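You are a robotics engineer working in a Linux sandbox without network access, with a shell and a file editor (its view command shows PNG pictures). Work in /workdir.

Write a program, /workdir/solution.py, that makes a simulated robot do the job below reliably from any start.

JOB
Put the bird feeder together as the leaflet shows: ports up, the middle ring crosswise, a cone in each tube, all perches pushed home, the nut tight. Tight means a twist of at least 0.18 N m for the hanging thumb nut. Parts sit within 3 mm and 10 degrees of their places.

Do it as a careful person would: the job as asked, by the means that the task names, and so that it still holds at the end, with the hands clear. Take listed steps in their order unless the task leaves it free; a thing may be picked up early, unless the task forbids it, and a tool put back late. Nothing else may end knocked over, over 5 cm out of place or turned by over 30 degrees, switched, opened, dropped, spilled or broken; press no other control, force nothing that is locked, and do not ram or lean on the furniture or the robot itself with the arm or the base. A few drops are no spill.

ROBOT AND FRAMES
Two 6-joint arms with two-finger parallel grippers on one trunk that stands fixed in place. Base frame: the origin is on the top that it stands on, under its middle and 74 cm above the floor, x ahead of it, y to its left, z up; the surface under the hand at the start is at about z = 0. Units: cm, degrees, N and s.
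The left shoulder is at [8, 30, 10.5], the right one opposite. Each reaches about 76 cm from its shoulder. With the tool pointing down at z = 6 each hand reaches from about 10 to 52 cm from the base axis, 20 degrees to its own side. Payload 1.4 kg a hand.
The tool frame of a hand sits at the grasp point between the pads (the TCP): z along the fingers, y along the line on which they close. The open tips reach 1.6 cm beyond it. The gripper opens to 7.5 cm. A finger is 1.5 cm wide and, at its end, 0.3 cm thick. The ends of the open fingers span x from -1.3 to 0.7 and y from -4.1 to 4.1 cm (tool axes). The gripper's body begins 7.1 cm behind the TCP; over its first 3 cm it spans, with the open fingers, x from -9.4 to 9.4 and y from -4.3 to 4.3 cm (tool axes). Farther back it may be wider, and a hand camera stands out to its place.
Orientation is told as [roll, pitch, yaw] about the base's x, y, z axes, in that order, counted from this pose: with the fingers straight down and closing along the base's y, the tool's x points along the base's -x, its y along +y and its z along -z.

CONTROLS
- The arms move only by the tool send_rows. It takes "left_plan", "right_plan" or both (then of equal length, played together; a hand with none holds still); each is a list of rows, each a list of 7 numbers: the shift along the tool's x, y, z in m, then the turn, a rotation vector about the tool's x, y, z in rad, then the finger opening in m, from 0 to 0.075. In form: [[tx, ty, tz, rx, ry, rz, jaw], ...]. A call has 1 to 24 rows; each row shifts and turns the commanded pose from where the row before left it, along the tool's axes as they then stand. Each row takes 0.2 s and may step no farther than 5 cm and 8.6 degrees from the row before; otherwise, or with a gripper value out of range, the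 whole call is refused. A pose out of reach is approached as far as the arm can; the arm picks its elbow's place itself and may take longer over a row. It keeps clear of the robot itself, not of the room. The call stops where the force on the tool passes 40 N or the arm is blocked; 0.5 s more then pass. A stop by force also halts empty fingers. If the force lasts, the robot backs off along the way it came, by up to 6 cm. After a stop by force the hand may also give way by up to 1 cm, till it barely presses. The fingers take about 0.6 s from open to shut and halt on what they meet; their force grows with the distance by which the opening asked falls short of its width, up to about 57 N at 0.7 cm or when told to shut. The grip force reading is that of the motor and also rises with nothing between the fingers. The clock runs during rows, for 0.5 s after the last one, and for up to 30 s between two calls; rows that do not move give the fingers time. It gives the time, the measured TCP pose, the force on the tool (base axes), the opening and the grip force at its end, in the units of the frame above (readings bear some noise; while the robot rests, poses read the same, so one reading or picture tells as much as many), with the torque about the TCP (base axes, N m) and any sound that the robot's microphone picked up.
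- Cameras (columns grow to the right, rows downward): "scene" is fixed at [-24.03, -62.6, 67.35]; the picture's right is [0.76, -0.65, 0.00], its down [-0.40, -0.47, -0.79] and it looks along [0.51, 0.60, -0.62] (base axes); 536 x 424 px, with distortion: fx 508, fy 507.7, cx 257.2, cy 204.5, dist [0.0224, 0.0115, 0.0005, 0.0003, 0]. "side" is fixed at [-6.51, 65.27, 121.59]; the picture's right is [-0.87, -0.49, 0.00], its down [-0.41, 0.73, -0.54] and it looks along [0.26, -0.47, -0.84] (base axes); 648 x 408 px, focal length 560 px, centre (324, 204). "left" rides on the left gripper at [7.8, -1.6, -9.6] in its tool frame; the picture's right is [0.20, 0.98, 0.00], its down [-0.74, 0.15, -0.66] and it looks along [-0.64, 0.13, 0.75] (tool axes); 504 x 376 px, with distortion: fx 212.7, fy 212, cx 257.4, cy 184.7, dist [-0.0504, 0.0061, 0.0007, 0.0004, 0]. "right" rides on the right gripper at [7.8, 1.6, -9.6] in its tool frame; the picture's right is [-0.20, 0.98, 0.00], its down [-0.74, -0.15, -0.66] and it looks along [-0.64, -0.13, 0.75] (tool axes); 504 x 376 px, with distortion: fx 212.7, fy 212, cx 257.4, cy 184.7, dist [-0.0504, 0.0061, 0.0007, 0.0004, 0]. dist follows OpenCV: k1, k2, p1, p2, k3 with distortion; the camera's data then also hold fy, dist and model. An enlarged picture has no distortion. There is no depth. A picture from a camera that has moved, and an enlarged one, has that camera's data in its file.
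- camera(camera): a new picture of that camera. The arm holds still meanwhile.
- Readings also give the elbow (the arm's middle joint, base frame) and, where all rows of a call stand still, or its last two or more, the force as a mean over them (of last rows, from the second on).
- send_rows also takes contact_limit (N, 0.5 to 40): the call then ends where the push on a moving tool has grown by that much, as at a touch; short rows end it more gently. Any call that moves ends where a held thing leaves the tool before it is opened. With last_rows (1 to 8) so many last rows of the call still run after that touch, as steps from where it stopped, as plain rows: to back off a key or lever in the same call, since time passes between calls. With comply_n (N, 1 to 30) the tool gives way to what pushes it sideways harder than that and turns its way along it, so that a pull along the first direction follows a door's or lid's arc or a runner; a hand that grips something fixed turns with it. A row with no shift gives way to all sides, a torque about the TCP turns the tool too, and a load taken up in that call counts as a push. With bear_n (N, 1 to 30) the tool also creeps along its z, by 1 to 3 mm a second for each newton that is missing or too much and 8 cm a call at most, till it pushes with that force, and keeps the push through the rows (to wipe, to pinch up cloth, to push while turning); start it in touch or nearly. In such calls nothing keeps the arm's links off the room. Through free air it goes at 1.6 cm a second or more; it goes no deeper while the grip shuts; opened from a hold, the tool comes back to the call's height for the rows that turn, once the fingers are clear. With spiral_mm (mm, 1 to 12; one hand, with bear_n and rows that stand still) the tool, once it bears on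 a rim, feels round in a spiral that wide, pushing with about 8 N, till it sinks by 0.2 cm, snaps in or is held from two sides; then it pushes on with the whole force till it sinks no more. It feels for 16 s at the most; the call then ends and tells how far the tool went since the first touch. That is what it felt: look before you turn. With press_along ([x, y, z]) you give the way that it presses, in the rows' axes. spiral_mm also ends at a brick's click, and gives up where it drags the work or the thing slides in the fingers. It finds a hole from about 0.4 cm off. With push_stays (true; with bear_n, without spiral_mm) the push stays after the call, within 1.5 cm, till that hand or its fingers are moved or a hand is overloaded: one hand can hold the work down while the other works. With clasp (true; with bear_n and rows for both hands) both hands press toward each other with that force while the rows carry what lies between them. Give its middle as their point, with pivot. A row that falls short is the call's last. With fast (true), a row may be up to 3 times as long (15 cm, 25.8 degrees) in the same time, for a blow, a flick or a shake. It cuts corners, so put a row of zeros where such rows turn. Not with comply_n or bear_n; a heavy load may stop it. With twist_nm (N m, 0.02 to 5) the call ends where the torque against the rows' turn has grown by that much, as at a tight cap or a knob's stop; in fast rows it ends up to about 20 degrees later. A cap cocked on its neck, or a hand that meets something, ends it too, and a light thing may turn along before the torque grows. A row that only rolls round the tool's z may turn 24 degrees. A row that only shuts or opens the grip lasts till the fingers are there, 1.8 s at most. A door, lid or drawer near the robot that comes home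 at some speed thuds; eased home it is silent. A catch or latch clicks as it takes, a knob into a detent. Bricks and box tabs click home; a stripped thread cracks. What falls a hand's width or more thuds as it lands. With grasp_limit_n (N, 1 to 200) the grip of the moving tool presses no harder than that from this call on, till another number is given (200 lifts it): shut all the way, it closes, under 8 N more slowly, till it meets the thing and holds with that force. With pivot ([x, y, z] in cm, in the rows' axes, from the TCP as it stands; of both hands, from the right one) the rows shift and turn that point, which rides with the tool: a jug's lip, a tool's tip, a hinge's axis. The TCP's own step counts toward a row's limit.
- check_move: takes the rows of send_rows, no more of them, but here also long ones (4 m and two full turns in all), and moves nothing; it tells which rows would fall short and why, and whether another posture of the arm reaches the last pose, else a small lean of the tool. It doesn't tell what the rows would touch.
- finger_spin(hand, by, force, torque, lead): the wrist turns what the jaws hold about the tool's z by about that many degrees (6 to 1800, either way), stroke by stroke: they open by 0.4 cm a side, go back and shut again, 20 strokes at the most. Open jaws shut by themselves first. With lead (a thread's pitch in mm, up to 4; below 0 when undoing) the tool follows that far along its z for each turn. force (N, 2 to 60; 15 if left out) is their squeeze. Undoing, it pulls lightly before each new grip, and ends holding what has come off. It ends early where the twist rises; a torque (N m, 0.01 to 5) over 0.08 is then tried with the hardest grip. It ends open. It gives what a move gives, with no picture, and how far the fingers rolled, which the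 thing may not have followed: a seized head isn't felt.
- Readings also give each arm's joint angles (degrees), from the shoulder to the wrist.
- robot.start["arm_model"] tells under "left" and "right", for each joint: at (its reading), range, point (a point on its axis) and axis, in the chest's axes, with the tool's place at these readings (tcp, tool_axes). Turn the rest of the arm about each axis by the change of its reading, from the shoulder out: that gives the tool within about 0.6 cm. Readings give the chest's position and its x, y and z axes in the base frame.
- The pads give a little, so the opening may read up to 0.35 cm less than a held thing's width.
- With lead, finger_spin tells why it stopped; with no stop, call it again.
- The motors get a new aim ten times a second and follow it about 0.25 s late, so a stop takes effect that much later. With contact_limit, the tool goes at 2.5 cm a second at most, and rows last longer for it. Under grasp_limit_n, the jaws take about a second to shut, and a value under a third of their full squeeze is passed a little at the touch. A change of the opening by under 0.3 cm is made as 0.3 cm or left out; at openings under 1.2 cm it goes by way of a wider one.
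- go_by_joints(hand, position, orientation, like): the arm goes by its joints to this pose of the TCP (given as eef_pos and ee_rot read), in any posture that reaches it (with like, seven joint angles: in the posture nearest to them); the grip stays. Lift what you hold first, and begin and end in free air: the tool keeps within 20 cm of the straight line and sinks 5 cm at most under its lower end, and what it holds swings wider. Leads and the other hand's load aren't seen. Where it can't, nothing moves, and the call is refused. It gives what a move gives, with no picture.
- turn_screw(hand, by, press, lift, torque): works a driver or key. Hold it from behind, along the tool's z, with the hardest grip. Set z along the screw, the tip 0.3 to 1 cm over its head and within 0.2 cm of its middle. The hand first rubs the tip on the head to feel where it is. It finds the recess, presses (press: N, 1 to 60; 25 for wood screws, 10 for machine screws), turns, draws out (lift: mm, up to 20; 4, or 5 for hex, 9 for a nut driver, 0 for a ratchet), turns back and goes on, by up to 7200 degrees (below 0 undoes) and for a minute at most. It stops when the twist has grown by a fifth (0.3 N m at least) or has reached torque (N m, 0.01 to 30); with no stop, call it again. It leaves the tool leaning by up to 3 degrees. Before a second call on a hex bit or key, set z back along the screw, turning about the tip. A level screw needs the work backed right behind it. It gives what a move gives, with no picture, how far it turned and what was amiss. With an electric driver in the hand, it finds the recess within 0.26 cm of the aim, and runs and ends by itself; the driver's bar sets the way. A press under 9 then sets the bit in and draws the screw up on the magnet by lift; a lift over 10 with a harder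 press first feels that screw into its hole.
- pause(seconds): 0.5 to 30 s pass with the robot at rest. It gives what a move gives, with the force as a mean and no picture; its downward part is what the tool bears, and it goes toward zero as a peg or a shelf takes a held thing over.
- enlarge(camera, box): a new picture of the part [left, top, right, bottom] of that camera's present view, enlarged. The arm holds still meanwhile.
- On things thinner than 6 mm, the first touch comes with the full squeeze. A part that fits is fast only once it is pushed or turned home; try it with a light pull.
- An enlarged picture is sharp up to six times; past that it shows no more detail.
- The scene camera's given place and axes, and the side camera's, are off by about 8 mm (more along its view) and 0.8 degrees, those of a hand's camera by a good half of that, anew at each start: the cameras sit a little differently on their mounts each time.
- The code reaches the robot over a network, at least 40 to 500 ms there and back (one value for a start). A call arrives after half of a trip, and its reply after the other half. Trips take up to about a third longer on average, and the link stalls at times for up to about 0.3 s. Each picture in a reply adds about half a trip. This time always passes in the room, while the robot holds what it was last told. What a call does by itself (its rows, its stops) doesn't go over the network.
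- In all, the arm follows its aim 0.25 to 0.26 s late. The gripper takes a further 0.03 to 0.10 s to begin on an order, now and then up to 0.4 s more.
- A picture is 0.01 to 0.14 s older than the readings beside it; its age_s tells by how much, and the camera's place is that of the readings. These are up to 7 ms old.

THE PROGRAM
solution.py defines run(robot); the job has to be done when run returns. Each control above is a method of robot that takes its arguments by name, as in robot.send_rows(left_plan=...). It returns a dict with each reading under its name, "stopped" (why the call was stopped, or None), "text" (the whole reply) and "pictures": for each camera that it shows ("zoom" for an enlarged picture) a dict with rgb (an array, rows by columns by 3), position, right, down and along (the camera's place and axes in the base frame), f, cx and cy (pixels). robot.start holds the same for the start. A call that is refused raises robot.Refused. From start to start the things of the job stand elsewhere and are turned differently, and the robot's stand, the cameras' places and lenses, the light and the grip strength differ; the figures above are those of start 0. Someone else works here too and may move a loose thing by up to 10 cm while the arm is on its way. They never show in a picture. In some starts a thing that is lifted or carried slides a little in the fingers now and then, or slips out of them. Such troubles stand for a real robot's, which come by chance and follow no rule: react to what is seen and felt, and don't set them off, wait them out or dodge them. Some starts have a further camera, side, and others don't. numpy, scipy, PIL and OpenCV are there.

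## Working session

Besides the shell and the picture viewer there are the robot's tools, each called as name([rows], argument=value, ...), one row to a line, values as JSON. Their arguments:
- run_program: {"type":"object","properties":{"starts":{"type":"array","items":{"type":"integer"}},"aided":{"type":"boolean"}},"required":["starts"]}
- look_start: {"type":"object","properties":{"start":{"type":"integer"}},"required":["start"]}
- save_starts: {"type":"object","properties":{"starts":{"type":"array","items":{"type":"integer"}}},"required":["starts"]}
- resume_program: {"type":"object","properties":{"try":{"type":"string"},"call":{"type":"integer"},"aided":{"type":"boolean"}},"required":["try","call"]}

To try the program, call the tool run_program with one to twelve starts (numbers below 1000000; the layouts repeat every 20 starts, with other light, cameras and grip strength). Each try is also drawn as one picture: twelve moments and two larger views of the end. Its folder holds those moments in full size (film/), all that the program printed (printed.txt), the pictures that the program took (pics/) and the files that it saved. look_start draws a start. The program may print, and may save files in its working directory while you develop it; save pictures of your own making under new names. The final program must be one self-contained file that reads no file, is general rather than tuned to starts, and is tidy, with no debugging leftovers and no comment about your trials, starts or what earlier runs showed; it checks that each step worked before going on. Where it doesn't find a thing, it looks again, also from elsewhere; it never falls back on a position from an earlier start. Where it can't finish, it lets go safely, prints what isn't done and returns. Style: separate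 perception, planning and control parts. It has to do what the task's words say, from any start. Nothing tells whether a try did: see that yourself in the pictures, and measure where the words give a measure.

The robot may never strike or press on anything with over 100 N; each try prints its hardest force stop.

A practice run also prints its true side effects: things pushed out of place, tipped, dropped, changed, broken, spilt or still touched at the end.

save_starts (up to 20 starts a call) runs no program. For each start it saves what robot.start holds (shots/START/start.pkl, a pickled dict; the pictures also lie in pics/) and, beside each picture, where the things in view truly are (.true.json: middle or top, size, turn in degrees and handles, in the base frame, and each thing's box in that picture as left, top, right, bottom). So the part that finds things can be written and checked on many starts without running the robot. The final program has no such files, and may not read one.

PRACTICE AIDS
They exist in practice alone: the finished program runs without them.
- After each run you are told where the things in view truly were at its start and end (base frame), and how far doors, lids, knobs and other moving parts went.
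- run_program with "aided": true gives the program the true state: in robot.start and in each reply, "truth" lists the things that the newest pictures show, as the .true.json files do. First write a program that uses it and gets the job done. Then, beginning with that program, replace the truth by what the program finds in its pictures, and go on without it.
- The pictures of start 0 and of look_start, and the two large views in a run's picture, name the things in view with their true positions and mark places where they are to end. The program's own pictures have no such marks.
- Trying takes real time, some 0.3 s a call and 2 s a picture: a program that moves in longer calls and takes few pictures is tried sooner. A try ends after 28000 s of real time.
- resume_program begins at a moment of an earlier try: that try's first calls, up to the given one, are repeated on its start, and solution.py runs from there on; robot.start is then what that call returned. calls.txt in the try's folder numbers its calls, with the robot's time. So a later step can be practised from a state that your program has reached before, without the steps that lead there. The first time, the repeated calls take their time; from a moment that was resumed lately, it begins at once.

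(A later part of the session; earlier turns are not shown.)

```bash
cd /workdir; cat src/17_parts.py; cat src/55_plan.py
```

```text
# ======================================================================================
# The parts of the kit and the hand
# ======================================================================================

SOCKET_HEIGHT, SOCKET_MOUTH, SOCKET_DEPTH = 0.93, 4.3, 1.45
PERCH_LENGTH = 6.4
PERCH_HOME = SOCKET_DEPTH - 0.17        # a perch that is seen this deep is home
PERCH_CLEAR = 5                         # one that is this far out is quite free of the fit
PERCH_PUSH = 25                         # N
ROD_TOP, ROD_SHOULDER, BOSS_TOP, DISH_RADIUS = 24.7, 20.93, 2.0, 7.08
NUT_START, NUT_SEAT = 23.85, 23.2      # where the thread takes the nut, and where it ends up
RECESS = 0.6                            # how deep a tube sits in a ring
TRAY_FLOOR, TRAY_RIM = 0.4, 1.0
TRAY_SIDES = np.array([26.6, 31.6])     # between the middles of its rims
OPEN = 7.5


@dataclass(eq=False)
class Kind:
    """A sort of part. Its frame has z along its axis and the origin in the middle of its foot."""
    name: str
    shape: Shape
    colour: tuple                       # least and most (hue, saturation, value)
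    proof: float                        # the share of its edges that has to show for it to be there
    width: float = 0.0                  # where the fingers take it
    grip: float = 0.0                   # height of the finger tips over its foot
    bite: float = 0.0                   # how far they reach past its axis
    squeeze: float = 25                 # N
    tilts: tuple = (57.5,)              # of the hand that brings it down the rod
    bore: float = 0.0                   # height over its foot at which its hole begins
    press: float = 1.5                  # N with which it is set on its seat
    rise: float = 0.2                   # how high over its seat it may stand when it is let go
    period: int = 1                     # turned by so many degrees about its axis, it looks the same
    rests: tuple = (np.eye(4),)         # the ways in which it may lie on a level, the usual one first

    @property
    def height(self):
        return self.shape.faces[..., 2].max()

    @property
    def radius(self):
        return self.shape.faces[..., 1].max()

    @property
    def middle(self):
        return self.height / 2 * Z

    @property
    def span(self):
        return max(self.radius, self.height / 2)

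    @property
    def flip(self):
        """The change of pose that turns it end for end."""
        return shift(self.height * Z) @ turn(X, 180)

    @cached_property
    def points(self):
        return np.r_[self.shape.sample(int(2 * self.shape.areas.sum())), self.shape.marks[::12]]

    def grounded(self, turned):
        """Its pose when it is turned so and touches a level, with its middle over the origin."""
        x, y, _ = transform(turned, self.middle)
        return shift((-x, -y, -transform(turned, self.points)[:, 2].min())) @ turned

    def joined(self, other, pose, **changes):
        """What it becomes with another part fitted in that pose."""
        return replace(self, shape=self.shape.joined(other.shape, pose), **changes)


def ring_shape():
    ring = Shape(lathe([(2.64, 0), (2.85, 0), (2.85, 3), (2.64, 3), (2.64, 2.4), (2.2, 2.4),
                        (2.2, 0.6), (2.64, 0.6), (2.64, 0)]),
                 square_bar([(0.44, 0.6), (0.79, 0.6), (0.79, 2.4), (0.44, 2.4), (0.44, 0.6)]))
    side = Shape(square_bar([(0.67, 2.7), (0.67, 4.27), (0, 4.27)]) - SOCKET_HEIGHT * X, spacing=0.06)
    side = side.joined(Shape(lathe([(0.42, 4.28), (0, 4.28)], 20) - SOCKET_HEIGHT * X,
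                             lathe([(1, 2.92), (0, 2.92)], 20) * [0.47, 0.77, 1] - 2.27 * X))
    return ring.joined(side, turn(Y, 90)).joined(side, turn(Z, 180) @ turn(Y, 90))


def socket_pose(side, depth):
    """A perch that is so deep in a ring's socket (side 0 or 180), in the ring's frame."""
    return turn(Z, side) @ shift((SOCKET_MOUTH - depth, 0, SOCKET_HEIGHT)) @ turn(Y, 90)


def on_side(length, height, lean=90):
    """The pose of a part that lies on its side with its middle so high over the origin."""
    return shift(height * Z) @ turn(Y, lean) @ shift(-length / 2 * Z)


GREEN = (115, 0.26, 0.05), (179, 1, 0.62)
BASE = Kind("base", Shape(
    lathe([(0, 0), (6.5, 0), (DISH_RADIUS, 1.6), (6.77, 1.6), (6.27, 0.4), (2.84, 0.4),
           (2.84, BOSS_TOP), (2.5, BOSS_TOP), (2.5, 2.47), (0, 2.47)], 40),
    square_bar([(0.38, 2.47), (0.38, ROD_SHOULDER), (0.2, 21.72)]), spacing=0.2).joined(Shape(
        lathe([(0.29, 21.3), (0.29, 24.56), (0.18, ROD_TOP), (0, ROD_TOP)], 16), spacing=0.07)),
    GREEN, 0.3, period=90)
PERCH = Kind("perch", Shape(lathe([(0, 0), (0.29, 0), (0.4, 0.11), (0.4, PERCH_LENGTH - 0.11),
                                   (0.29, PERCH_LENGTH), (0, PERCH_LENGTH)], 16)),
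             ((20, 0.1, 0.48), (70, 0.6, 1)), 0.45, width=0.8, squeeze=200,
             rests=(on_side(PERCH_LENGTH, 1.6), on_side(PERCH_LENGTH, 0.4)))
PERCH_END = Shape(lathe([(0.4, PERCH_LENGTH - 0.4), (0.4, PERCH_LENGTH - 0.11), (0.29, PERCH_LENGTH),
                         (0, PERCH_LENGTH)], 16), spacing=0.04)
PERCH_FLANKS = PERCH.shape.only(np.abs(PERCH.shape.marks[:, 2] - PERCH_LENGTH + 0.8) < 0.65)
PERCH_STUB = PERCH.shape.only(PERCH.shape.marks[:, 2] > SOCKET_DEPTH + 0.2)
RING = Kind("ring", ring_shape(), ((80, 0.2, 0.05), GREEN[1]), 0.33, width=5.7, grip=1.95,
            bore=RECESS, press=12, period=180)
HALF_RING = RING.joined(PERCH, socket_pose(180, SOCKET_DEPTH), period=360)
FULL_RING = HALF_RING.joined(PERCH, socket_pose(0, SOCKET_DEPTH), period=180)
RINGS = (RING, HALF_RING, FULL_RING)    # with no perch, with one, with both
CONE = Kind("cone", Shape(lathe([(0.61, 0), (1.5, 0), (1.5, 0.22), (0.94, 1.1), (0.94, 2.6),
                                 (0.61, 2.6), (0.61, 0)])),
            ((42, 0.44, 0.45), (68, 1, 1)), 0.45, width=1.9, grip=1.85, squeeze=20,
            rests=(np.eye(4), on_side(2.6, 1.22, 103)))
TUBE = Kind("tube", Shape(lathe([(2.22, 0), (2.49, 0), (2.49, 3.8), (2.22, 3.8), (2.22, 0)])),
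            ((0, 0, 0), (360, 1, 1)), 0.29, width=5.0, grip=2.5, squeeze=15, tilts=(60,), rise=0.47,
            rests=(np.eye(4), on_side(3.8, 2.5)))
TUBE_TOP = TUBE.shape.only(TUBE.shape.marks[:, 2] > RECESS)     # what shows of a tube in its ring
ROOF = Kind("roof", Shape(lathe([(0.6, RECESS), (2.64, RECESS), (2.64, 0), (6.26, 0), (6.26, 0.2), (1.2, 2),
                                 (1.2, 3.6), (0.6, 3.6), (0.6, RECESS)], 40), spacing=0.3),
            ((3, 0.38, 0.2), (27, 1, 1)), 0.45, width=2.4, grip=2.3, squeeze=30, tilts=(40, 47, 54),
            bore=RECESS, press=14, rise=0.47)
WASHER = Kind("washer", Shape(lathe([(0.35, 0), (1.08, 0), (1.1, 0.02), (1.1, 0.78), (1.08, 0.8), (0.35, 0.8),
                                     (0.35, 0)], 24), spacing=0.1),
              ((0, 0, 0), (360, 0.4, 0.33)), 0.45, width=2.15, grip=0.15, squeeze=12, tilts=(38, 45), rise=0.6,
              rests=(np.eye(4), on_side(0.8, 1.1)))
NUT = Kind("nut", Shape(lathe([(0.33, 0), (0.72, 0), (0.72, 0.4), (1.3, 0.4), (1.3, 1.6),
                               (0.33, 1.6), (0.33, 0)]), spacing=0.15),
           ((35, 0.41, 0.15), (85, 1, 1)), 0.35, width=2.7, grip=0.35, bite=0.45, tilts=(45, 60, 70, 80),
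           rise=0.4, rests=(np.eye(4), on_side(1.6, 1.31), on_side(1.6, 1.52, 125)))     # the last on its loop
LOOP = Shape(loft([[((0.88 + wire) * np.cos(arc), across, 2.17 + (1.08 + wire) * np.sin(arc))
                    for wire, across, _ in 0.13 * np.array([direction(angle) for angle in range(0, 360, 36)])]
                   for arc in np.radians(range(-20, 201, 20))]))

# All loose parts, the plainest to see first.
KIT = [ROOF] + 3 * [RING] + 3 * [CONE] + 6 * [PERCH] + [NUT, WASHER] + 3 * [TUBE]

# The leaflet: what goes on the rod, the height of its foot there, and how it is turned.
LEAFLET = [step for tier in range(3) for step in ((FULL_RING, 2.0 + 5.6 * tier, 90 * tier),
                                                  (CONE, 4.4 + 5.6 * tier, 0),
                                                  (TUBE, 4.4 + 5.6 * tier, 0))]
LEAFLET += [(ROOF, 18.8, 0), (WASHER, 22.4, 0), (NUT, NUT_START, 0)]


def pieces_of(kind):
    """The parts of the kit that such a thing is made of."""
    return [RING] + RINGS.index(kind) * [PERCH] if kind in RINGS else [kind]


@dataclass(eq=False)
class Part:
    kind: Kind
    pose: np.ndarray                    # in the room, or in the hand that carries it
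    carrier: object = None
    origin: np.ndarray = None           # where it was last picked up,
    taken_by: np.ndarray = None         # and where the hand was then

    @property
    def place(self):
        return self.pose if self.carrier is None else self.carrier.place @ self.pose

    @place.setter
    def place(self, place):
        self.pose = place if self.carrier is None else inverse(self.carrier.place) @ place

    @property
    def middle(self):
        return transform(self.place, self.kind.middle)

    @property
    def points(self):
        return transform(self.place, self.kind.points)

    @property
    def tumbled(self):
        """Whether it is a loose ring that doesn't stand on its foot."""
        return self.kind in RINGS and self.carrier is None and self.pose[2, 2] < 0.985

    @property
    def rest(self):
        """The way in which it lay when it was picked up."""
        return min(self.kind.rests, key=lambda rest: abs(rest[2, 2] - self.origin[2, 2]))

    def reset_in_hand(self):
        """Takes it to sit as it was grasped, midway between the fingers."""
        pose = inverse(self.taken_by) @ self.origin
        self.pose = shift(-transform(pose, self.kind.middle)[1] * Y) @ pose

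    def surroundings(self, margin):
        """Points that lie about so far round its body."""
        points = self.kind.points - self.kind.middle
        points = points[norm(points[:, :2], axis=1) < self.kind.radius + 2]
        return transform(self.place, self.kind.middle + points + margin * unit(points))


class Scene:
    """What is known of the room."""

    def __init__(self, arms, base):
        self.arms, self.base = arms, base
        self.parts = [base]
        self.mounted = []               # the parts on the rod, with their seats in the base's frame
        self.unchecked = None           # one more, that has been left there and not been looked at yet
        self.rise = 0.0                 # how high the top tube stands over its seat, with all that is on it
        self.forks = []                 # the poses of the pairs of forks in which perches lie or lay
        self.trays = []                 # the corners of each, anticlockwise
        self.leaflet = None             # points on its board, once that is found
        self.fixtures = None            # points on all that stands about and is no part
        self.nearest = 9                # how near to the robot parts are sought
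        self.refuted = []               # places where a part was thought to lie but wasn't to be had

    @property
    def lost(self):
        """How many parts of each kind there are whose places aren't known."""
        return Counter(KIT) - Counter(piece for part in self.mounted + self.parts for piece in pieces_of(part.kind))

    @property
    def free_arms(self):
        return [arm for arm in self.arms if self.held_by(arm) is None]

    def lose(self, part):
        self.parts = [other for other in self.parts if other is not part]

    def refute(self, part):
        self.refuted.append(part.middle)
        self.lose(part)

    def distrust(self, point):
        """By how much less the sight of a part counts there: where one was refuted, or on a tray's rim."""
        on_rim = abs(self.inside_trays(point[None])[0]) < 0.5
        return 0.15 * (on_rim + sum(norm(point - place) < 3 for place in self.refuted))

    def in_field(self, points):
        """Which of the points are where parts are sought."""
        feet = np.array([arm.foot[:2] for arm in self.arms] + [(0, 0)])
        middle = np.mean(self.trays, (0, 1)) if len(self.trays) == 2 else self.base.middle
        return ((points[:, 0] > self.nearest) & (np.abs(points[:, 1] - middle[1]) < 55)
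                & (cdist(points[:, :2], feet).min(1) > 6))

    def pile(self, kind, seat, rise):
        """Notes a part on the rod, which is seen so high over its seat. The base's shape takes it in."""
        self.mounted, self.unchecked, stack = self.mounted + [Part(kind, seat)], None, BASE
        self.rise = self.rise if kind is NUT else np.clip(rise, 0, 0.33)
        top_ring = max(part.pose[2, 3] for part in self.mounted if part.kind is FULL_RING)
        for part in self.mounted:
            raised = part.kind in (TUBE, ROOF, WASHER) and part.pose[2, 3] > top_ring
            stack = stack.joined(part.kind, shift(raised * self.rise * Z) @ part.pose, period=180)
        self.base.kind = stack

    def held_by(self, arm):
        return next((part for part in self.parts if part.carrier is arm), None)

    def inside_trays(self, points):
        """How far each point is inside a tray's outline."""
        depth = np.full(len(points), -99.0)
        for corners in self.trays:
            inward = unit(np.roll(corners, -1, 0) - corners)[:, ::-1] * [-1, 1]
            depth = np.maximum(depth, (points[:, :2] @ inward.T - np.sum(corners * inward, 1)).min(1))
        return depth

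    def level(self, points):
        """How high the ground is under each point; the base's dish has a floor like a tray's."""
        in_dish = np.abs(norm(points[:, :2] - self.base.pose[:2, 3], axis=1) - 4.7) < 1.8
        return TRAY_FLOOR * (in_dish | (self.inside_trays(points) > 0))

    def under(self, point):
        """The spot of the table or tray under the point."""
        return np.r_[point[:2], self.level(point[None])]

    def rested(self, kind, pose):
        """The nearest pose in which such a part lies still; its own if it leans on something."""
        middle, nudges = transform(pose, kind.middle), lattice(X, Y, 0.8, 0.1)
        on_rim = np.abs(self.inside_trays(middle + nudges)) < kind.radius + 0.2
        spot, options = self.under(middle + nudges[np.argmin(norm(nudges, axis=1) + on_rim)]), []
        for rest in kind.rests:
            along = 0 if abs(rest[2, 2]) > 0.99 else 2
            options.append(shift(spot) @ turn(Z, heading(pose[:3, along]) - heading(rest[:3, along])) @ rest)
        flat = min(options, key=lambda option: norm(option[:3, 2:] - pose[:3, 2:]))
        lean, raised = angle_between(pose[:3, 2], flat[:3, 2]), middle[2] - transform(flat, kind.middle)[2]
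        propped = lean > 12 if flat is options[0] else lean > 7 or raised > 0.3
        return pose if propped or Part(kind, pose).tumbled else flat

    def note_fixtures(self):
        """Gathers points on the leaflet, on the trays' rims and on the perches' forks."""
        rims = [np.linspace((*a, TRAY_RIM - 0.1), (*b, TRAY_RIM - 0.1), 130)
                for corners in self.trays for a, b in zip(corners, np.roll(corners, 1, 0))]
< truncated lines 288-387 >
..."""The hand with its finger tips either side of the point."""
    return hand_pose(point, azimuth, tilt) @ shift((-np.clip(tilt / 75, -0.5, 0.56), 0, -1.58))


def grasp_of(kind, azimuth, tilt, foot=(0, 0, 0)):
    """The hand that holds such a part upright with its foot there."""
    return grasp_at(foot + kind.grip * Z + kind.bite * direction(azimuth), azimuth, tilt)


def opening_for(kind):
    return min(OPEN, kind.width + 1.8)


def viewing_opening(kind):
    """An opening with which the fingers leave the view on such a part free."""
    return min(OPEN, 4 * kind.width)


def crossing(scene, arm, spot):
    """By how many degrees the arm has to swing past the base to get there."""
    inward = -np.sign(arm.foot[1])
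    return max(0, inward * (heading(spot - arm.foot) - heading(scene.base.middle - arm.foot)))


def ease_of(space, tool, kind):
    """How comfortable it is to come down to a pose from above, and to shut the fingers on such a part."""
    ease, wide = 1, opening_for(kind)
    for height, opening, clearance in ((0, wide, 0.2), (0, (wide + kind.width) / 2, 0.1), (0, kind.width, 0.1),
                                       (1.5, wide, 0.2), (3, wide, 0.2), (HOVER[2, 3], viewing_opening(kind), 0.2)):
        ease = ease and min(ease, space.comfort(shift(height * Z) @ tool, opening, clearance))
    return ease / (1 + crossing(space.scene, space.arm, tool[:3, 3]) / 20)


def meeting(scene, ring, perch, side):
    """Poses of the ring and of the perch in its socket's mouth that suit both arms."""
    arms = holder, pusher = ring.carrier, perch.carrier
    spaces = [Space(arm, scene, partner=[]) for arm in arms]
    mouth = socket_pose(side, 0)
    across = heading((inverse(ring.pose @ mouth))[:3, 1]) - heading(inverse(perch.pose)[:3, 2])

    def poses(values):
        *spot, aside, tilt, roll, twist = values
        place = hand_pose(spot, heading(spot - holder.foot) + aside, tilt) @ turn(Z, roll) @ ring.pose
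        return place, mouth @ turn(Z, across + twist)

    def merit(values):
        place, seat = poses(values)
        socket, postures, ease = place @ seat, [], 1
        tools = [place @ inverse(ring.pose),
                 *(socket @ shift(out * Z) @ inverse(perch.pose) for out in (-1.8, PERCH_CLEAR))]
        for arm, tool, push in zip((holder, pusher, pusher), tools, (PERCH_PUSH, -PERCH_PUSH, 0)):
            q = arm.chain.reach(tool, -20)
            if q is None:
                return -9
            strained = q + arm.chain.strain(q, push * socket[:3, 2], inverse(tool) @ socket)
            ease = min(ease, arm.chain.margin(q) / 26, (arm.chain.margin(strained) + 6) / 26)
            postures.append(q)
        if ease < 0.3:
            return ease - 5
        gap = arms_gap(holder, *postures[:2])
        room = min(spaces[0].clearance(postures[0]), spaces[1].clearance(postures[1]),
                   spaces[1].clearance(postures[2]) + 1)
        if min(gap - 0.8, room - 1.5) < 0:
            return min(gap - 0.8, room - 1.5) / 5
        off_base = norm((socket[:3, 3] - scene.base.middle)[:2])
        return (ease + min(gap / 2, 1) + room / FAR + 0.3 * min(off_base / 14, 1) - 2.3
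                - 0.004 * sum(crossing(scene, arm, values[:3]) for arm in arms)
                - 0.01 * values[2] - 0.5 * np.sin(np.radians(values[6])) ** 2)

    for draws in (2500, 5000, 10000):
        values = climb(merit, (12, -28, 6, -80, 0, -150, -90), (48, 28, 35, 80, 90, 150, 270), draws)
        if values is not None:
            return poses(values)
    raise Trouble("no room to bring a perch to its ring")


def lookout(space, points, distances, liking=lambda eye: 1, blinds=()):
    """A posture from which the camera sees all the points, or else most; the present one if that will do."""
    arm = space.arm

    def worth(tool, spare=0.0):
        q, view = arm.chain.reach(tool), arm.prospect(tool)
        if q is None:
            return -9
        seen = view.shows(view.project(points), 15) & unhidden(points, view, [*view.blinds, *blinds])
        lacks = np.mean(~seen) - spare, 1 - space.clearance(q, OPEN) / 2.5, 1 - arm.chain.margin(q) / 8
        lack = np.maximum(0, lacks).sum()
        return liking(view.eye) - 0.3 + spare - (1 + 3 * lack if lack else 0)

    def pose(values):
        return aimed(arm, points.mean(0) + values[:3], *values[3:])

    if worth(arm.goal) > 0.5 and norm(arm.prospect(arm.goal).eye - points.mean(0)) < distances[1] + 3:
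        return arm.q_goal
    for draws, spare in ((400, 0), (3000, 0), (3000, 0.25)):
        values = climb(lambda values: worth(pose(values), spare), (-8, -8, -10, -90, 0, -25, -40, distances[0]),
                       (8, 8, 10, 90, 85, 25, 40, distances[1]), draws, 60)
        if values is not None:
            return arm.chain.reach(pose(values))
    return None


def sidestep(space):
    """A posture near the present one that is well clear of everything."""
    arm = space.arm

    def merit(change):
        q = arm.q_goal + change
        spare = min(space.clearance(q) - 3, (arm.chain.margin(q) - 5) / 5, 1)
        return spare + (1 - travel(arm.q_goal, q) / 60 if spare > 0 else 0)

    change = climb(merit, [-0.8] * 6, [0.8] * 6, 150, 40)
    return arm.home if change is None else arm.q_goal + change


def top_grasps(part):
    """(liking, pose of the hand) for taking a part from above."""
    axis = part.place[:3, 2]
    if part.kind is PERCH:
        under = 0.5 if part.middle[2] > 1.5 else 0.25
        return [(1 - abs(tilt + 10) / 30 - abs(lean) / 100, shift(part.middle) @ turn(axis, lean)
                 @ grasp_at(end * axis - under * Z, heading(end * axis), tilt))
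                for end in (0.2, -0.2) for tilt in (10, 0, -10, -20) for lean in range(-30, 31, 5)]
    foot, yaw = part.place[:3, 3], heading(part.place[:3, 0])
    if part.tumbled:                    # the fingers stay above its sockets or, if it lies upside down, beside them
        if axis[2] > -0.3:
            grasps = [grasp_at(2.1 * Z + 0.3 * np.sign(tilt) * direction(aside), aside, tilt)
                      for aside in range(0, 360, 6) for tilt in range(-45, 91, 15)]
        else:
            grasps = [RING.flip @ grasp_at(1.2 * Z, side + aside, tilt)
                      for side in (0, 180) for aside in range(-45, 46, 15) for tilt in (-30, 55)]
        return [(1 - abs(tool[2, 1]) - abs(tool[2, 0] - 0.5) / 3, tool)
                for tool in part.place @ grasps if abs(tool[2, 1]) < 0.3]
    if axis[2] < 0.98:
        return [(0.5 + under - (abs(tilt) + abs(lean)) / 100, shift(part.middle) @ turn(axis, lean)
                 @ grasp_at(0.3 * axis - under * Z, heading(end * axis), tilt))
                for end in (1, -1) for under in (0.5, 0.25) for tilt in (0, 15, -15) for lean in range(-30, 31, 15)]
    if part.kind in RINGS:
        return [(1 - (abs(tilt) + abs(aside)) / 100, grasp_at(foot + 0.5 * Z, yaw + side + aside, tilt))
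                for side in (0, 180) for aside in range(-45, 46, 15) for tilt in range(-30, 21, 10)]
    return [(1 - abs(tilt) / 150 - abs(off) / 2, grasp_at(foot + part.kind.grip * Z, azimuth, tilt) @ shift(off * X))
            for azimuth in range(0, 360, 10) for tilt in range(-30, 31, 15) for off in (0, 0.3, -0.3)]


def from_above(scene, parts, arms):
    """(ease, arm, part, pose of the hand) for the one of the parts that is handiest from above.

    Only if there is no other way does the hand come nearer than usual to the robot itself.
    """
    options = [(0, None, None, None)]
    for berth in (0.6, 0.1, -0.4):
        for part, arm in itertools.product(parts, arms):
            space = Space(arm, scene, without=[part], partner=[], berth=berth)
            options += [(ease_of(space, tool, part.kind) * liking * CHANCE.uniform(0.95, 1), arm, part, tool)
                        for liking, tool in top_grasps(part)]
        if any(ease for ease, *_ in options):
            break
    return max(options, key=lambda option: option[0])


def obstacle(scene, parts, arms):
    """The loose part that has to go first so that one of these arms can grasp one of these parts, or None."""
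    loose = [part for part in scene.parts[1:] if part.carrier is None]
    bare = copy.copy(scene)
    bare.parts = [part for part in scene.parts if part not in loose]
    ease, _, wanted, _ = from_above(bare, parts, arms)
    near = sorted(loose, key=lambda part: norm(part.middle - wanted.middle))[1:4] if ease else []
    return next((part for part in near if from_above(scene, [part], scene.free_arms)[0]), None)


def threading_ways(scene, kind, seat):
    """(ease, arm, grasp, yaw of the part) for bringing a part down the rod to that pose."""
    foot, ways = scene.base.place[:3, 3], []
    for arm in scene.arms:
        space = Space(arm, scene, without=[scene.held_by(arm), scene.base], partner=[])
        for tilt, azimuth in itertools.product(kind.tilts, range(-120, 121, 6)):
            ease = min(space.comfort(grasp_of(kind, azimuth, tilt, foot + height * Z), OPEN, 0.6)
                       for height in np.linspace(seat[2, 3], ROD_TOP + 2.5, 4))
            aside = wrapped(azimuth - heading(seat[:3, 0]), 180) if kind.period > 1 else 0
            if ease and abs(aside) < 58:
                ease *= 1 - (abs(aside) + abs(wrapped(azimuth - heading(foot - arm.foot)))) / 400
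                ways.append((ease * CHANCE.uniform(0.93, 1), arm, grasp_of(kind, aside, tilt), azimuth - aside))
    if not ways:
        raise Trouble(f"no hand can bring the {kind.name} down the rod")
    return sorted(ways, key=lambda way: -way[0])


def stroke_range(scene, arm, grasp, heights):
    """The yaws, in clockwise order, through which a hand with that grasp can turn the nut."""
    space = Space(arm, scene, without=[scene.held_by(arm)], partner=[])
    spots = transform(scene.base.place, np.outer(heights, Z))

    def free(yaw):
        postures = [arm.chain.reach(shift(spot) @ turn(Z, yaw) @ grasp) for spot in spots]
        return all(q is not None and arm.chain.margin(q) > 8 and space.clearance(q, 4) > 0.3 for q in postures)

    runs = [list(run) for is_free, run in itertools.groupby(range(150, -151, -3), free) if is_free]
    return max(runs, key=len, default=[0])


def holding(part, spot, yaw):
    """The pose of the hand that holds its part upright at the spot."""
    return shift(spot) @ turn(Z, yaw) @ inverse(part.pose)


def palm_gap(part):
    """How far the edge of the hand's body stays from the axis of the part that it holds."""
    axis = inverse(part.pose)
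    return -transform(axis, PALM_EDGE)[:2] @ unit(axis[:2, 2])


def righting_way(scene, kind, seat, place):
    """(arm, pose of the part, pose of the hand, yaw on the rod) for taking hold of a part that is off its seat.

    The hand leans with the part, so that its body stays clear of the rod as it rights it.
    """
    spaces, options = {arm: Space(arm, scene, without=[scene.base], partner=[]) for arm in scene.arms}, []
    for (ease, arm, grasp, yaw), pitch in itertools.product(threading_ways(scene, kind, seat), (0, 4, 8, 12, 16)):
        spin = yaw - heading(place[:3, 0])
        pose = place @ turn(Z, spin - wrapped(spin, kind.period))
        tool = (shift(place[:3, 3]) @ turn(Z, heading(pose[:3, 0])) @ grasp
                @ shift(FINGER_TIPS) @ turn(Y, -pitch) @ shift(-FINGER_TIPS))
        held = Part(kind, inverse(tool) @ pose)
        lack = max(0, 0.7 - palm_gap(held)) * (seat[2, 3] < PALM_LEVEL)
        ease *= min(spaces[arm].comfort(hand, OPEN, 0.6) for hand in (tool, holding(held, seat[:3, 3], yaw)))
        options.append((ease / (1 + 5 * lack + pitch / 30), arm, pose, tool, yaw))
    return max(options, key=lambda option: option[0])[1:]


def handiest(scene, parts, ways):
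    """(ease, arm, part, its pose, grasp, yaw on the rod) for taking up one of the parts in one of the ways.

    A part looks the same from several sides, so its pose may be told as turned.
    """
    distinct = {}
    for ease, arm, grasp, yaw in ways:
        distinct.setdefault((arm, grasp.round(3).tobytes()), (ease, arm, grasp, yaw))
    options = []
    for part in parts:
        spaces = {arm: Space(arm, scene, without=[part], partner=[]) for arm in scene.arms}
        for angle in range(0, 360, max(part.kind.period, 10)):
            pose = part.place @ turn(Z, angle)
            options += [(ease * ease_of(spaces[arm], pose @ grasp, part.kind), arm, part, pose, grasp, yaw)
                        for ease, arm, grasp, yaw in distinct.values()]
    best = max(options, key=lambda option: option[0])
    print("   handiest", best[1].name, round(best[0], 2), round(best[-1]))  # DEV
    return best


def staging_place(scene, part, taker, grasp):
    """Where a held part can be set down so that an arm can take it up with that grasp, or None."""
    giver, kind = part.carrier, part.kind
    spaces = [Space(arm, scene, without=[part], partner=[]) for arm in (giver, taker)]
    corners, outline = np.concatenate(scene.trays), kind.points[::5]

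    def place(values):
        spot = scene.under(values)
        azimuth = heading(spot - taker.foot) + values[2]
        return shift(spot) @ turn(Z, azimuth - heading(grasp[:3, 2])) @ part.rest

    def turned(values):
        return place(values) @ turn(Z, values[3] // kind.period * kind.period)

    def merit(values):
        room = min(3, spaces[0].gap(balls(transform(place(values), outline), 0)).min())
        ease = ease_of(spaces[1], place(values) @ grasp, kind) if room > 1.2 else 0
        return ease and ease * room * ease_of(spaces[0], turned(values) @ inverse(part.pose), kind)

    values = climb(merit, (*corners.min(0) - 3, -60, 0), (*corners.max(0) + 3, 60, 359), 3000, 40)
    return None if values is None else turned(values)


def spare_place(scene, part):
    """Where a held part can be set down out of the way, if need be where it came from.

    A ring that had tumbled goes down as nearly upright as may be, so that it settles on its foot.
    """
    arm, kind = part.carrier, part.kind
    space, corners = Space(arm, scene, without=[part], partner=[]), np.concatenate(scene.trays)
    lying = np.eye(4) if kind in RINGS else make_pose(part.origin[:3, :3])
    closing, most_lean = part.pose[1, :3], 90 * Part(kind, part.origin).tumbled

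    def place(x, y, yaw, lean=0):
        return shift(scene.under(np.array([x, y]))) @ turn(Z, yaw) @ kind.grounded(lying @ turn(closing, lean))

    def merit(values):
        room = min(FAR, space.gap(balls(transform(place(*values[:3]), kind.points[::5]), 0)).min())
        ease = ease_of(space, shift(0.25 * Z) @ place(*values) @ inverse(part.pose), kind) if room > 1.2 else 0
        return ease * room / (1 + norm(values[:2] - part.middle[:2]) / 50 + (values[3] / 35) ** 4)

    low, high = (*corners.min(0), 0, -most_lean), (*corners.max(0), 360, most_lean)
    values = climb(merit, low, high, 2000 + 40 * most_lean, 40)
    return part.origin if values is None else place(*values)
```

```bash
cd /workdir; cat src/80_job.py
```

```text
# ======================================================================================
# The job
# ======================================================================================

ATTEMPTS = 8
MOST_STROKES = 45
TIGHT = 0.28                            # N m, well over what the nut needs
FLEX = 0.055                            # cm for each N by which two arms bend beyond their readings


class Assembly(Bench):
    """Builds the feeder in the order of the leaflet."""

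    def __init__(self, robot):
        super().__init__(robot)
        self.over_rod = False           # whether a part has come near the rod since the last was seated
        self.skew = None                # how the two arms' reckonings differed when they last looked together
        self.foot_height = 0.0          # how high the base seems to stand to the hand that watches the rod

    def loose(self, *kinds):
        """The loose parts of the first of these kinds of which there are any."""
        for _ in range(3):
            for kind in kinds:
                parts = [part for part in self.scene.parts if part.kind is kind and not part.tumbled]
                if parts:
                    return parts
            self.search()
        raise Trouble(f"no {kinds[0].name} to be found")

    def sight_socket(self, perch, ring, mouth, loose):
        """The socket's mouth as the perch's arm has to reckon it, and the perch's tip from there."""
        own = perch.carrier.look(np.r_[perch.points, [ring.middle]])
        other = ring.carrier.look(np.r_[perch.points, ring.surroundings(0)])
        seen_perch, seen_ring, self.skew = relate(perch, ring, own, other, None if loose else self.skew, loose)
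        if seen_perch.support < 0.9 * PERCH.proof or seen_ring.support < RING.proof:
            raise Trouble("a perch and its ring aren't to be seen together")
        if loose:
            perch.place = seen_perch.pose
        e = inverse(seen_ring.pose @ mouth) @ seen_perch.pose; print("   rel", e[:3, 3], np.degrees(e[:2, 2]))  # DEV
        return seen_ring.pose @ mouth, (inverse(seen_ring.pose @ mouth) @ seen_perch.pose)[:3, 3]

    def press(self, perch, socket, stages):
        """Presses the perch into the socket with one (force, depth) after the other."""
        pusher, holder = perch.carrier, perch.carrier.partner
        for force, depth in stages:
            tool = socket @ shift(-(depth + FLEX * force) * Z) @ inverse(perch.pose)
            pusher.exert(-force * socket[:3, 2], socket[:3, 3])
            holder.exert(force * socket[:3, 2], socket[:3, 3])
            play({pusher: pusher.path_through([tool]), holder: [holder.q_goal]}, 1)

    def start_perch(self, perch, ring, mouth):
        """Gets the perch's tip into the socket, whose pose it returns.

        A perch that slides right in under a light push hasn't been taken by the fit, so it is started anew.
        """
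        pusher, socket, slides = perch.carrier, ring.place @ mouth, 0
        for attempt in range(12):
            pusher.settle(socket @ shift((0.8 if attempt else 1.3) * Z) @ inverse(perch.pose))
            socket, tip = self.sight_socket(perch, ring, mouth, True)
            if norm(tip[:2]) < 0.3:
                pusher.settle(socket @ shift(0.3 * Z) @ inverse(perch.pose), 0.1)
                self.press(perch, socket, [(0, 0.3), (4, 0.5)])
                _, tip = self.sight_socket(perch, ring, mouth, False)
                if tip[2] < -0.95 and slides < 2:
                    slides += 1
                    self.press(perch, socket, [(0, 0), (0, -1), (0, -2)])
                    pusher.line(socket @ shift(PERCH_CLEAR * Z) @ inverse(perch.pose))
                elif norm(tip[:2]) < 0.18 and tip[2] < -0.16:
                    return socket
                else:
                    self.press(perch, socket, [(0, 0)])
        raise Trouble("a perch didn't find its socket")

    def measure_perch(self, ring, side):
        """How deep the perch is in its socket, as the free hand sees it; 0 if it isn't there."""
        arm, socket = ring.carrier.partner, ring.place @ socket_pose(side, 0)
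        marks, eyes, depth = transform(socket, np.outer((0.5, 3, 5.5), Z)), [], 0
        blinds = [(RING.shape, ring.place), *hand_shapes(ring.carrier.place, ring.carrier.width)]

        def liking(eye):
            return 1 - 1.5 * abs(unit(eye - marks[2]) @ socket[:3, 2]) - any(norm(eye - used) < 8 for used in eyes)

        while len(eyes) < 2 and depth < PERCH_HOME:
            self.go(arm, lookout(Space(arm, self.scene), marks, (19, 27), liking, blinds), polite=False)
            view = arm.look(np.r_[ring.surroundings(0.5), [transform(socket, 7 * Z)]])
            depth = max(depth, perch_depth(ring, side, view))
            eyes.append(view.eye)
        return depth

    def push_in(self, perch, socket, most):
        """Pushes a started perch in with up to that force and lets go of it. Returns where the hand did so."""
        pusher = perch.carrier
        most = min(most, *(arm.strength(socket[:3, 2], socket[:3, 3]) for arm in self.arms))
        print("   most", round(most, 1))  # DEV
        with suppress(Trouble):
            self.press(perch, socket, [(0.35 * most, 0.7), (0.6 * most, 1.1), (0.8 * most, 1.4), (most, 1.5),
                                       (0.5 * most, 1.5), (3, 1.5)])
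        pusher.set_jaw(opening_for(PERCH))
        self.press(perch, socket, [(0, 1.5)])
        tool = pusher.goal
        self.let_go(perch, shift(-3 * tool[:3, 2]))
        return tool

    def push_home(self, perch, ring, side, socket):
        """Pushes a started perch in, and again harder while it is seen to stand out too far."""
        pusher, before = perch.carrier, ring.kind
        tool = self.push_in(perch, socket, PERCH_PUSH)
        self.scene.lose(perch)
        ring.kind = RINGS[RINGS.index(before) + 1]
        for most in (31, 35, 35, None):
            depth = self.measure_perch(ring, side)
            if not depth:
                ring.kind = before
                raise Trouble("a perch isn't in its socket")
            if depth >= PERCH_HOME:
                return
            if most:
                self.go(pusher, pusher.chain.reach(tool @ shift(-3 * Z)), polite=False)
                pusher.set_jaw(opening_for(PERCH))
                pusher.settle(tool)
                self.grasp(pusher, perch)
                tool = self.push_in(perch, socket, most)
        print(f"Not done: a perch stands {10 * (SOCKET_DEPTH - depth):.0f} mm short of home.")

    def fit_perch(self, ring):
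        """Fetches a perch with the other hand and pushes it home in a held ring."""
        holder, pusher = ring.carrier, ring.carrier.partner
        side = 180 if ring.kind is RING else 0
        perch = self.fetch([part for part in self.scene.parts if part.kind is PERCH], [pusher])
        if perch.pose[0, 2] > 0:
            perch.pose, perch.origin = perch.pose @ PERCH.flip, perch.origin @ PERCH.flip
        holder.set_jaw(0, grasp_limit_n=200)
        place, mouth = meeting(self.scene, ring, perch, side)
        self.go(holder, holder.chain.reach(place @ inverse(ring.pose)))
        self.see_held(ring)
        self.go(pusher, pusher.chain.reach(ring.place @ mouth @ shift(3 * Z) @ inverse(perch.pose)), polite=False)
        with pusher.backing_out():
            socket = self.start_perch(perch, ring, mouth)
        self.push_home(perch, ring, side, socket)

    def ready_ring(self):
        """A ring with both its perches."""
        if self.loose(*RINGS[::-1])[0].kind is not FULL_RING:
            perches = self.loose(PERCH)
            holders = [arm for arm in self.arms if from_above(self.scene, perches, [arm.partner])[0]]
            ring = self.fetch(self.loose(*RINGS[::-1]), holders or self.arms)
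            while ring.kind is not FULL_RING:
                self.fit_perch(ring)

    def take_for_rod(self, kind, seat):
        """Gets such a part into a hand in a way that suits the rod; returns it and its yaw there."""
        for least in (0.28, 0, 0, 0):
            parts = self.loose(kind)
            if kind is NUT:
                self.inspect_nut(parts[0])
            if kind is FULL_RING and parts[0].carrier is None:
                if not self.inspect_ring(parts[0]) or parts[0].kind is not kind or parts[0].tumbled:
                    raise Trouble("a ring doesn't stand there with both its perches")
            ways = threading_ways(self.scene, kind, self.scene.base.place @ seat)
            print("   ways", len(ways), round(ways[0][0], 2), ways[0][1].name, round(ways[0][3]))  # DEV
            if parts[0].carrier is None:
                ease, arm, part, part.pose, grasp, yaw = handiest(self.scene, parts, ways)
                if ease > least or ease > CHANCE.uniform(0.5, 1.2) * from_above(self.scene, parts, self.arms)[0]:
                    self.take(arm, part, part.pose @ grasp)
                    return part, yaw
                parts = [self.fetch(parts, self.arms)]
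            places = (staging_place(self.scene, parts[0], arm, grasp) for _, arm, grasp, _ in ways[::8])
            place = next((place for place in places if place is not None), None)
            self.put(parts[0], spare_place(self.scene, parts[0]) if place is None else place)
        raise Trouble(f"no way to take the {kind.name} to the rod")

    def see_base(self, arm, angle=16):
        """Corrects the place of the base, which may have turned by up to that angle."""
        base = self.scene.base
        guess = find_stack(base, [arm.look(base.surroundings(2.5))], angle=angle)
        if guess.support < BASE.proof:
            raise Trouble("the base isn't where it was")
        base.pose = shift(guess.pose[:3, 3] * (1, 1, 0)) @ turn(Z, heading(guess.pose[:3, 0]))
        self.foot_height = guess.pose[2, 3]

    def take_places(self, arm, tools):
        """Brings a hand to the first of its poses at the rod, and the other where it sees the rod from the side."""
        foot, postures = self.scene.base.place[:3, 3], [arm.chain.reach(tool) for tool in tools]
        self.make_way(arm, postures)
        self.go(arm, postures[0])

        def liking(eye):
            return (0.4 + 0.6 * abs(unit((eye - foot) * (1, 1, 0)) @ tools[0][:3, 1]) ** 2
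                    - abs(eye[2] - ROD_TOP + 4) / 60 - max(0, 20 - norm((eye - foot)[:2])) / 15)

        marks = foot + np.r_[np.linspace(0 * Z, (ROD_TOP + 3) * Z, 12), ROD_TOP * Z + lattice(X, Y, 1.5, 1.5)]
        self.go(arm.partner, lookout(Space(arm.partner, self.scene, partner=postures), marks, (20, 32), liking), False)
        self.see_base(arm.partner)

    def sight_rod(self, part, height, skew=None):
        """The base's foot, by the rod at that height, as the arm that holds the part has to reckon it."""
        arm, base = part.carrier, self.scene.base
        points = np.r_[part.surroundings(0.3), transform(base.place, np.outer((height, max(height - 5, 0)), Z))]
        own, other = arm.look(points), arm.partner.look(points)
        other.move(shift(-self.foot_height * Z))
        seen_part, seen_base, self.skew = relate(part, base, own, other, skew, height=height)
        if seen_part.support < 0.7 * part.kind.proof or seen_base.support < BASE.proof:
            raise Trouble(f"the {part.kind.name} and the rod aren't to be seen together")
        part.place = seen_part.pose
        foot = transform(seen_base.pose, height * Z) - height * Z
        print("   rel", part.place[:3, 3] - foot, np.degrees(part.place[:2, 2]))  # DEV
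        return foot

    def thread(self, part, yaw):
        """Gets the held part onto the rod's tip. Returns the base's foot as its arm reckons it."""
        arm, foot, entry = part.carrier, self.scene.base.place[:3, 3], ROD_TOP - part.kind.bore
        trial = NUT_START + 0.3 if part.kind is NUT else entry - 0.8    # from there it comes off freely
        for attempt in range(8):
            arm.settle(holding(part, foot + (ROD_TOP + (0.5 if attempt else 1.2)) * Z, yaw))
            foot = self.sight_rod(part, ROD_TOP)
            if attempt and norm((part.place[:3, 3] - foot)[:2]) < 0.3:
                arm.settle(holding(part, foot + (entry + 0.25) * Z, yaw), 0.1)
                arm.line(holding(part, foot + trial * Z, yaw), 2)
                if arm.lag[2] > 0.3:
                    arm.bear_down((2, 0), part.middle)
                rod, spot = self.sight_rod(part, ROD_TOP, self.skew), part.place[:3, 3]
                if norm((spot - rod)[:2]) < 0.6 and spot[2] < entry + min(foot[2] - 0.3, rod[2] - 0.2):
                    return foot
        raise Trouble(f"the {part.kind.name} didn't go over the rod")

    def feel_down(self, part, foot, heights, yaw):
        """Lowers a part from height to height; tells whether it went freely all the way."""
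        for height in heights:
            part.carrier.line(holding(part, foot + height * Z, yaw), 5)
            if part.carrier.lag[2] > 0.55:
                print("   jam", height, part.carrier.lag)  # DEV
                return False
        return True

    def lower(self, part, foot, height, yaw, firmness=1.0):
        """Brings a threaded part down over the rod's shoulder to its seat at that height."""
        start = part.place[2, 3] - foot[2]
        heights = np.arange(min(ROD_SHOULDER + 0.9, start), max(ROD_SHOULDER - 2.2, height + 0.8), -0.7)
        for twist in (0, 6, -6, 12, -12):
            if self.feel_down(part, foot, heights, yaw + twist):
                break
        else:
            raise Trouble(f"the {part.kind.name} sticks on the rod")
        if part.kind is TUBE:
            foot, start = self.aim_tube(part, foot, height, yaw + twist), height + 0.9
        self.set_down(part, foot + height * Z, yaw + twist, firmness * part.kind.press, start - height)

    def set_down(self, part, spot, yaw, force, highest):
        """Brings a part the last of its way, from that high at most, and presses it on its seat."""
        arm = part.carrier
        for rise, speed in ((1.1, 6), (0.7, 3), (0.3, 2)):
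            arm.line(holding(part, spot + min(rise, highest) * Z, yaw), speed)
        arm.exert(-min(force, 3) * Z, part.middle)
        arm.line(holding(part, spot + min(0.1, highest) * Z, yaw), 2)
        arm.bear_down((0.6 * force, force, 0.4 * force, 0) if force > 3 else (0,), part.middle)

    def aim_tube(self, tube, foot, height, yaw):
        """The rod doesn't guide a tube, so it is aimed at the ring from just over it. Returns the base's foot."""
        for attempt in range(5):
            tube.carrier.settle(holding(tube, foot + (height + (1.05 if attempt else 1.3)) * Z, yaw), 0.1)
            foot = self.sight_rod(tube, height, self.skew)
            if attempt and norm((tube.place[:3, 3] - foot)[:2]) < 0.16:
                break
        return foot

    def draw_tube(self, tube, height, yaw):
        """Lifts a tube and tells whether it came out of its ring; if the ring comes along, both are pressed back."""
        spot = np.r_[tube.place[:2, 3], height]
        tube.carrier.line(holding(tube, spot + 1.5 * Z, yaw), 3)
        with suppress(Trouble):
            self.sight_rod(tube, height)
            return True
        print("   ring came along")  # DEV
        self.set_down(tube, spot, yaw, RING.press, 1.1)
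        return False

    def stroke(self, arm, spot, degrees, force):
        """Bears down on the gripped nut, so that the base stays put, and turns it; tells if it got tight."""
        arm.bear_down((0.4 * force, force), spot + Z)
        tight = arm.swing(spot, degrees, 25, twist_nm=TIGHT)
        print("   stroke", DEV.calls, tight, arm.lag, arm.force, arm.torque, [(t["centre"], t["yaw"], t["tilt"]) for t in DEV.true("base")])  # DEV
        arm.bear_down((0.4 * force, 0), spot + Z)
        return tight

    def leave(self, part):
        """Lets go of a part on the rod, where it has yet to be seen."""
        self.scene.lose(part)
        self.scene.unchecked = Part(part.kind, inverse(self.scene.base.place) @ part.place)
        self.let_go(part, shift(-min(part.kind.width / 2 + 3.3, 6) * part.carrier.place[:3, 2]))

    def bring(self, kind, seat):
        """Fetches such a part and leaves it on the rod."""
        if self.scene.lost - self.unfound:
            self.search()
        if kind is FULL_RING:
            self.ready_ring()
        part, yaw = self.take_for_rod(kind, seat)
        arm, foot, height = part.carrier, self.scene.base.place[:3, 3], seat[2, 3]
        heights = np.linspace(ROD_TOP + 2.5, height, 5)
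        yaws = stroke_range(self.scene, arm, inverse(part.pose), heights) if kind is NUT else [yaw]
        self.take_places(arm, [holding(part, foot + z * Z, yaws[0]) for z in heights]
                         + [holding(part, foot + height * Z, yaw) for yaw in yaws[::-6]])
        self.over_rod = True
        self.see_held(part)
        print("   palm", palm_gap(part).round(2))  # DEV
        with arm.backing_out():
            foot = self.thread(part, yaws[0])
            if height < PALM_LEVEL and palm_gap(part) < 0.6:
                raise Trouble(f"the {kind.name} sits too deep in the hand")
            if kind is not NUT:
                self.lower(part, foot, height, yaw)
        if kind is NUT:
            arm.line(holding(part, foot + height * Z, yaws[0]), 2)
            self.stroke(arm, foot + height * Z, 0.7 * (yaws[-1] - yaws[0]), 7)
        self.leave(part)

    def reseat(self, kind, seat, place, firmness):
        """Takes hold of a part that is on the rod but off its seat, and presses it there."""
        arm, pose, tool, yaw = righting_way(self.scene, kind, self.scene.base.place @ seat, place)
        part = Part(kind, pose)
        self.take_places(arm, [tool @ shift(-5 * Z), tool])
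        with arm.backing_out():
            arm.settle(tool)
            self.grasp(arm, part)
        self.scene.parts.append(part)
        if kind is not TUBE or self.draw_tube(part, seat[2, 3], yaw):
            self.see_held(part)
            self.lower(part, self.sight_rod(part, seat[2, 3]), seat[2, 3], yaw, firmness)
        self.leave(part)

    def see_threaded(self, kind, seat):
        """The pose of such a part on the rod, or None. Unless it is plainly seated, more views are taken."""
        base = self.scene.base
        part = Part(kind, base.place @ seat)
        marks = np.r_[part.middle + lattice(X, Y, kind.radius, kind.radius), [part.middle + 4 * Z, base.middle]]
        for count in (1, 2):
            views = [view for arm in self.arms for view in self.views_of(
                arm, marks, (17, 32), lambda eye: 1 - abs(unit(eye - part.middle)[2] - 0.3) / 3, count)]
            if not views:
                raise Trouble("the rod can't be seen")
            guess = find_threaded(part, base, views)
            there = guess.support > max(kind.proof, 0.39) and tint(kind, guess.pose, views) > 0.25
            place = guess.pose if there else None
            if place is not None and is_seated(kind, inverse(part.place) @ place):
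                break
        self.scene.unchecked = None if place is None else Part(kind, inverse(base.place) @ place)
        return place

    def mount(self, kind, height, angle):
        """Puts such a part on the rod, unless it is there already, and sees to it that it sits right."""
        base, seat = self.scene.base, shift(height * Z) @ turn(Z, angle)
        if not self.over_rod or not self.scene.lost[pieces_of(kind)[0]] or self.see_threaded(kind, seat) is None:
            self.bring(kind, seat)
        for firmness in (1.4, 1.8, 2.2):
            self.see_base(max(self.arms, key=lambda arm: norm(arm.place[:2, 3] - base.middle[:2])))
            place = self.see_threaded(kind, seat)
            print("   TRUE", [(t["name"][-5:], t["centre"], t["yaw"], t["tilt"]) for t in sorted(DEV.truth or [], key=lambda t: -t["centre"][2] - 99 * ("base" in t["name"])) if norm(t["centre"][:2] - base.middle[:2]) < 3][:3])  # DEV
            if place is None:
                break
            if is_seated(kind, inverse(base.place @ seat) @ place):
                self.scene.pile(kind, seat, place[2, 3] - height)
                self.over_rod = False
                return
            self.reseat(kind, seat, place, firmness)
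        raise Trouble(f"the {kind.name} isn't on its seat")

    def tighten(self):
        """Screws the nut down, stroke by stroke, till it is tight on the washer."""
        base = self.scene.base
        options = [(stroke_range(self.scene, arm, grasp_of(NUT, 0, tilt), (NUT_SEAT, NUT_START)), arm, tilt)
                   for arm in self.arms for tilt in (60, 52, 68)]
        yaws, arm, tilt = max(options, key=lambda option: len(option[0]))
        spot = transform(base.place, (NUT_SEAT + NUT_START) / 2 * Z)
        print("   strokes", arm.name, tilt, yaws[0], yaws[-1])  # DEV
        self.take_places(arm, [grasp_of(NUT, yaw, tilt, spot) for yaw in np.linspace(yaws[-1], yaws[0], 7)])
        stops, weight = 0, 16
        for _ in range(MOST_STROKES):
            views = [arm.look(spot + cube(2.5, 2.5))]
            arm.swing(spot, yaws[0] - heading(arm.goal[:3, 2]))
            nut, gap = find_screwed_nut(spot, base, views + [arm.look(spot + cube(2.5, 2.5))])
            if nut.support < NUT.proof:
                raise Trouble("the nut isn't to be seen on the rod")
            spot, down = nut.pose[:3, 3], gap - self.scene.rise < 0.3
            arm.settle(grasp_of(NUT, yaws[0], tilt, spot), 0.12)
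            arm.set_jaw(0, grasp_limit_n=40)
            stops = stops + 1 if self.stroke(arm, spot, yaws[-1] - yaws[0], weight if down else 7) else 0
            arm.set_jaw(opening_for(NUT))
            if _ % 5 == 4: DEV.check(self, "stroke%d" % _)  # DEV
            if down:
                before = heading(base.place[:3, 0])
                self.see_base(arm.partner, 90)
                if abs(wrapped(heading(base.place[:3, 0]) - before, 180)) > 12:     # it has turned along
                    weight = min(weight + 4, 26)
            if stops > 1:
                DEV.nut = arm, spot, yaws, tilt  # DEV
                arm.set_jaw(OPEN)
                if not down:
                    raise Trouble("the nut sticks above the washer")
                return
        raise Trouble("the nut doesn't get tight")

    def free_hands(self):
        """Sets down what the hands hold."""
        for arm in self.arms:
            part, arm.push = self.scene.held_by(arm), NO_PUSH
            if part is None or arm.width < 0.3 or arm.jaw:
                arm.set_jaw(max(arm.jaw, arm.width + 1.8))
                self.scene.lose(part)
            elif norm((part.middle - self.scene.base.middle)[:2]) < 1.5 and part.place[2, 3] < ROD_TOP - 0.3:
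                self.leave(part)
            else:
                part.reset_in_hand()
                self.put(part, spare_place(self.scene, part) if part.kind in RINGS else part.origin)
            arm.jaw = OPEN

    def persist(self, step, *arguments):
        """Does a step; after trouble it frees the hands, finds the base anew and does the step again."""
        for attempt in range(ATTEMPTS):
            try:
                if attempt and self.surveyed:
                    self.free_hands()
                    self.square_up()
                return step(*arguments)
            except Trouble as trouble:
                print("!!", DEV.calls, trouble)  # DEV
                DEV.check(self, "trouble")  # DEV
                last = trouble
        raise last

    def withdraw(self):
        """Frees both hands and takes them clear of the feeder."""
        for _ in range(3):
            with suppress(Trouble):
                self.free_hands()
        for arm in self.arms:
            with suppress(Trouble):
                self.go(arm, arm.home)


def run(robot):
    job = Assembly(robot)
    steps = [("finding the parts", job.survey), ("finding the rod", job.square_up),
             *((f"mounting a {step[0].name}", job.mount, *step) for step in LEAFLET),
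             ("tightening the nut", job.tighten)]
    try:
        while steps:
            job.persist(*steps[0][1:])
            del steps[0]
        print("The feeder is put together and its nut is tight.")
    except Trouble as trouble:
        print(f"Stopped, as {trouble}. Not done: {', '.join(step[0] for step in steps)}.")
    if job.scene:
        job.withdraw()
```

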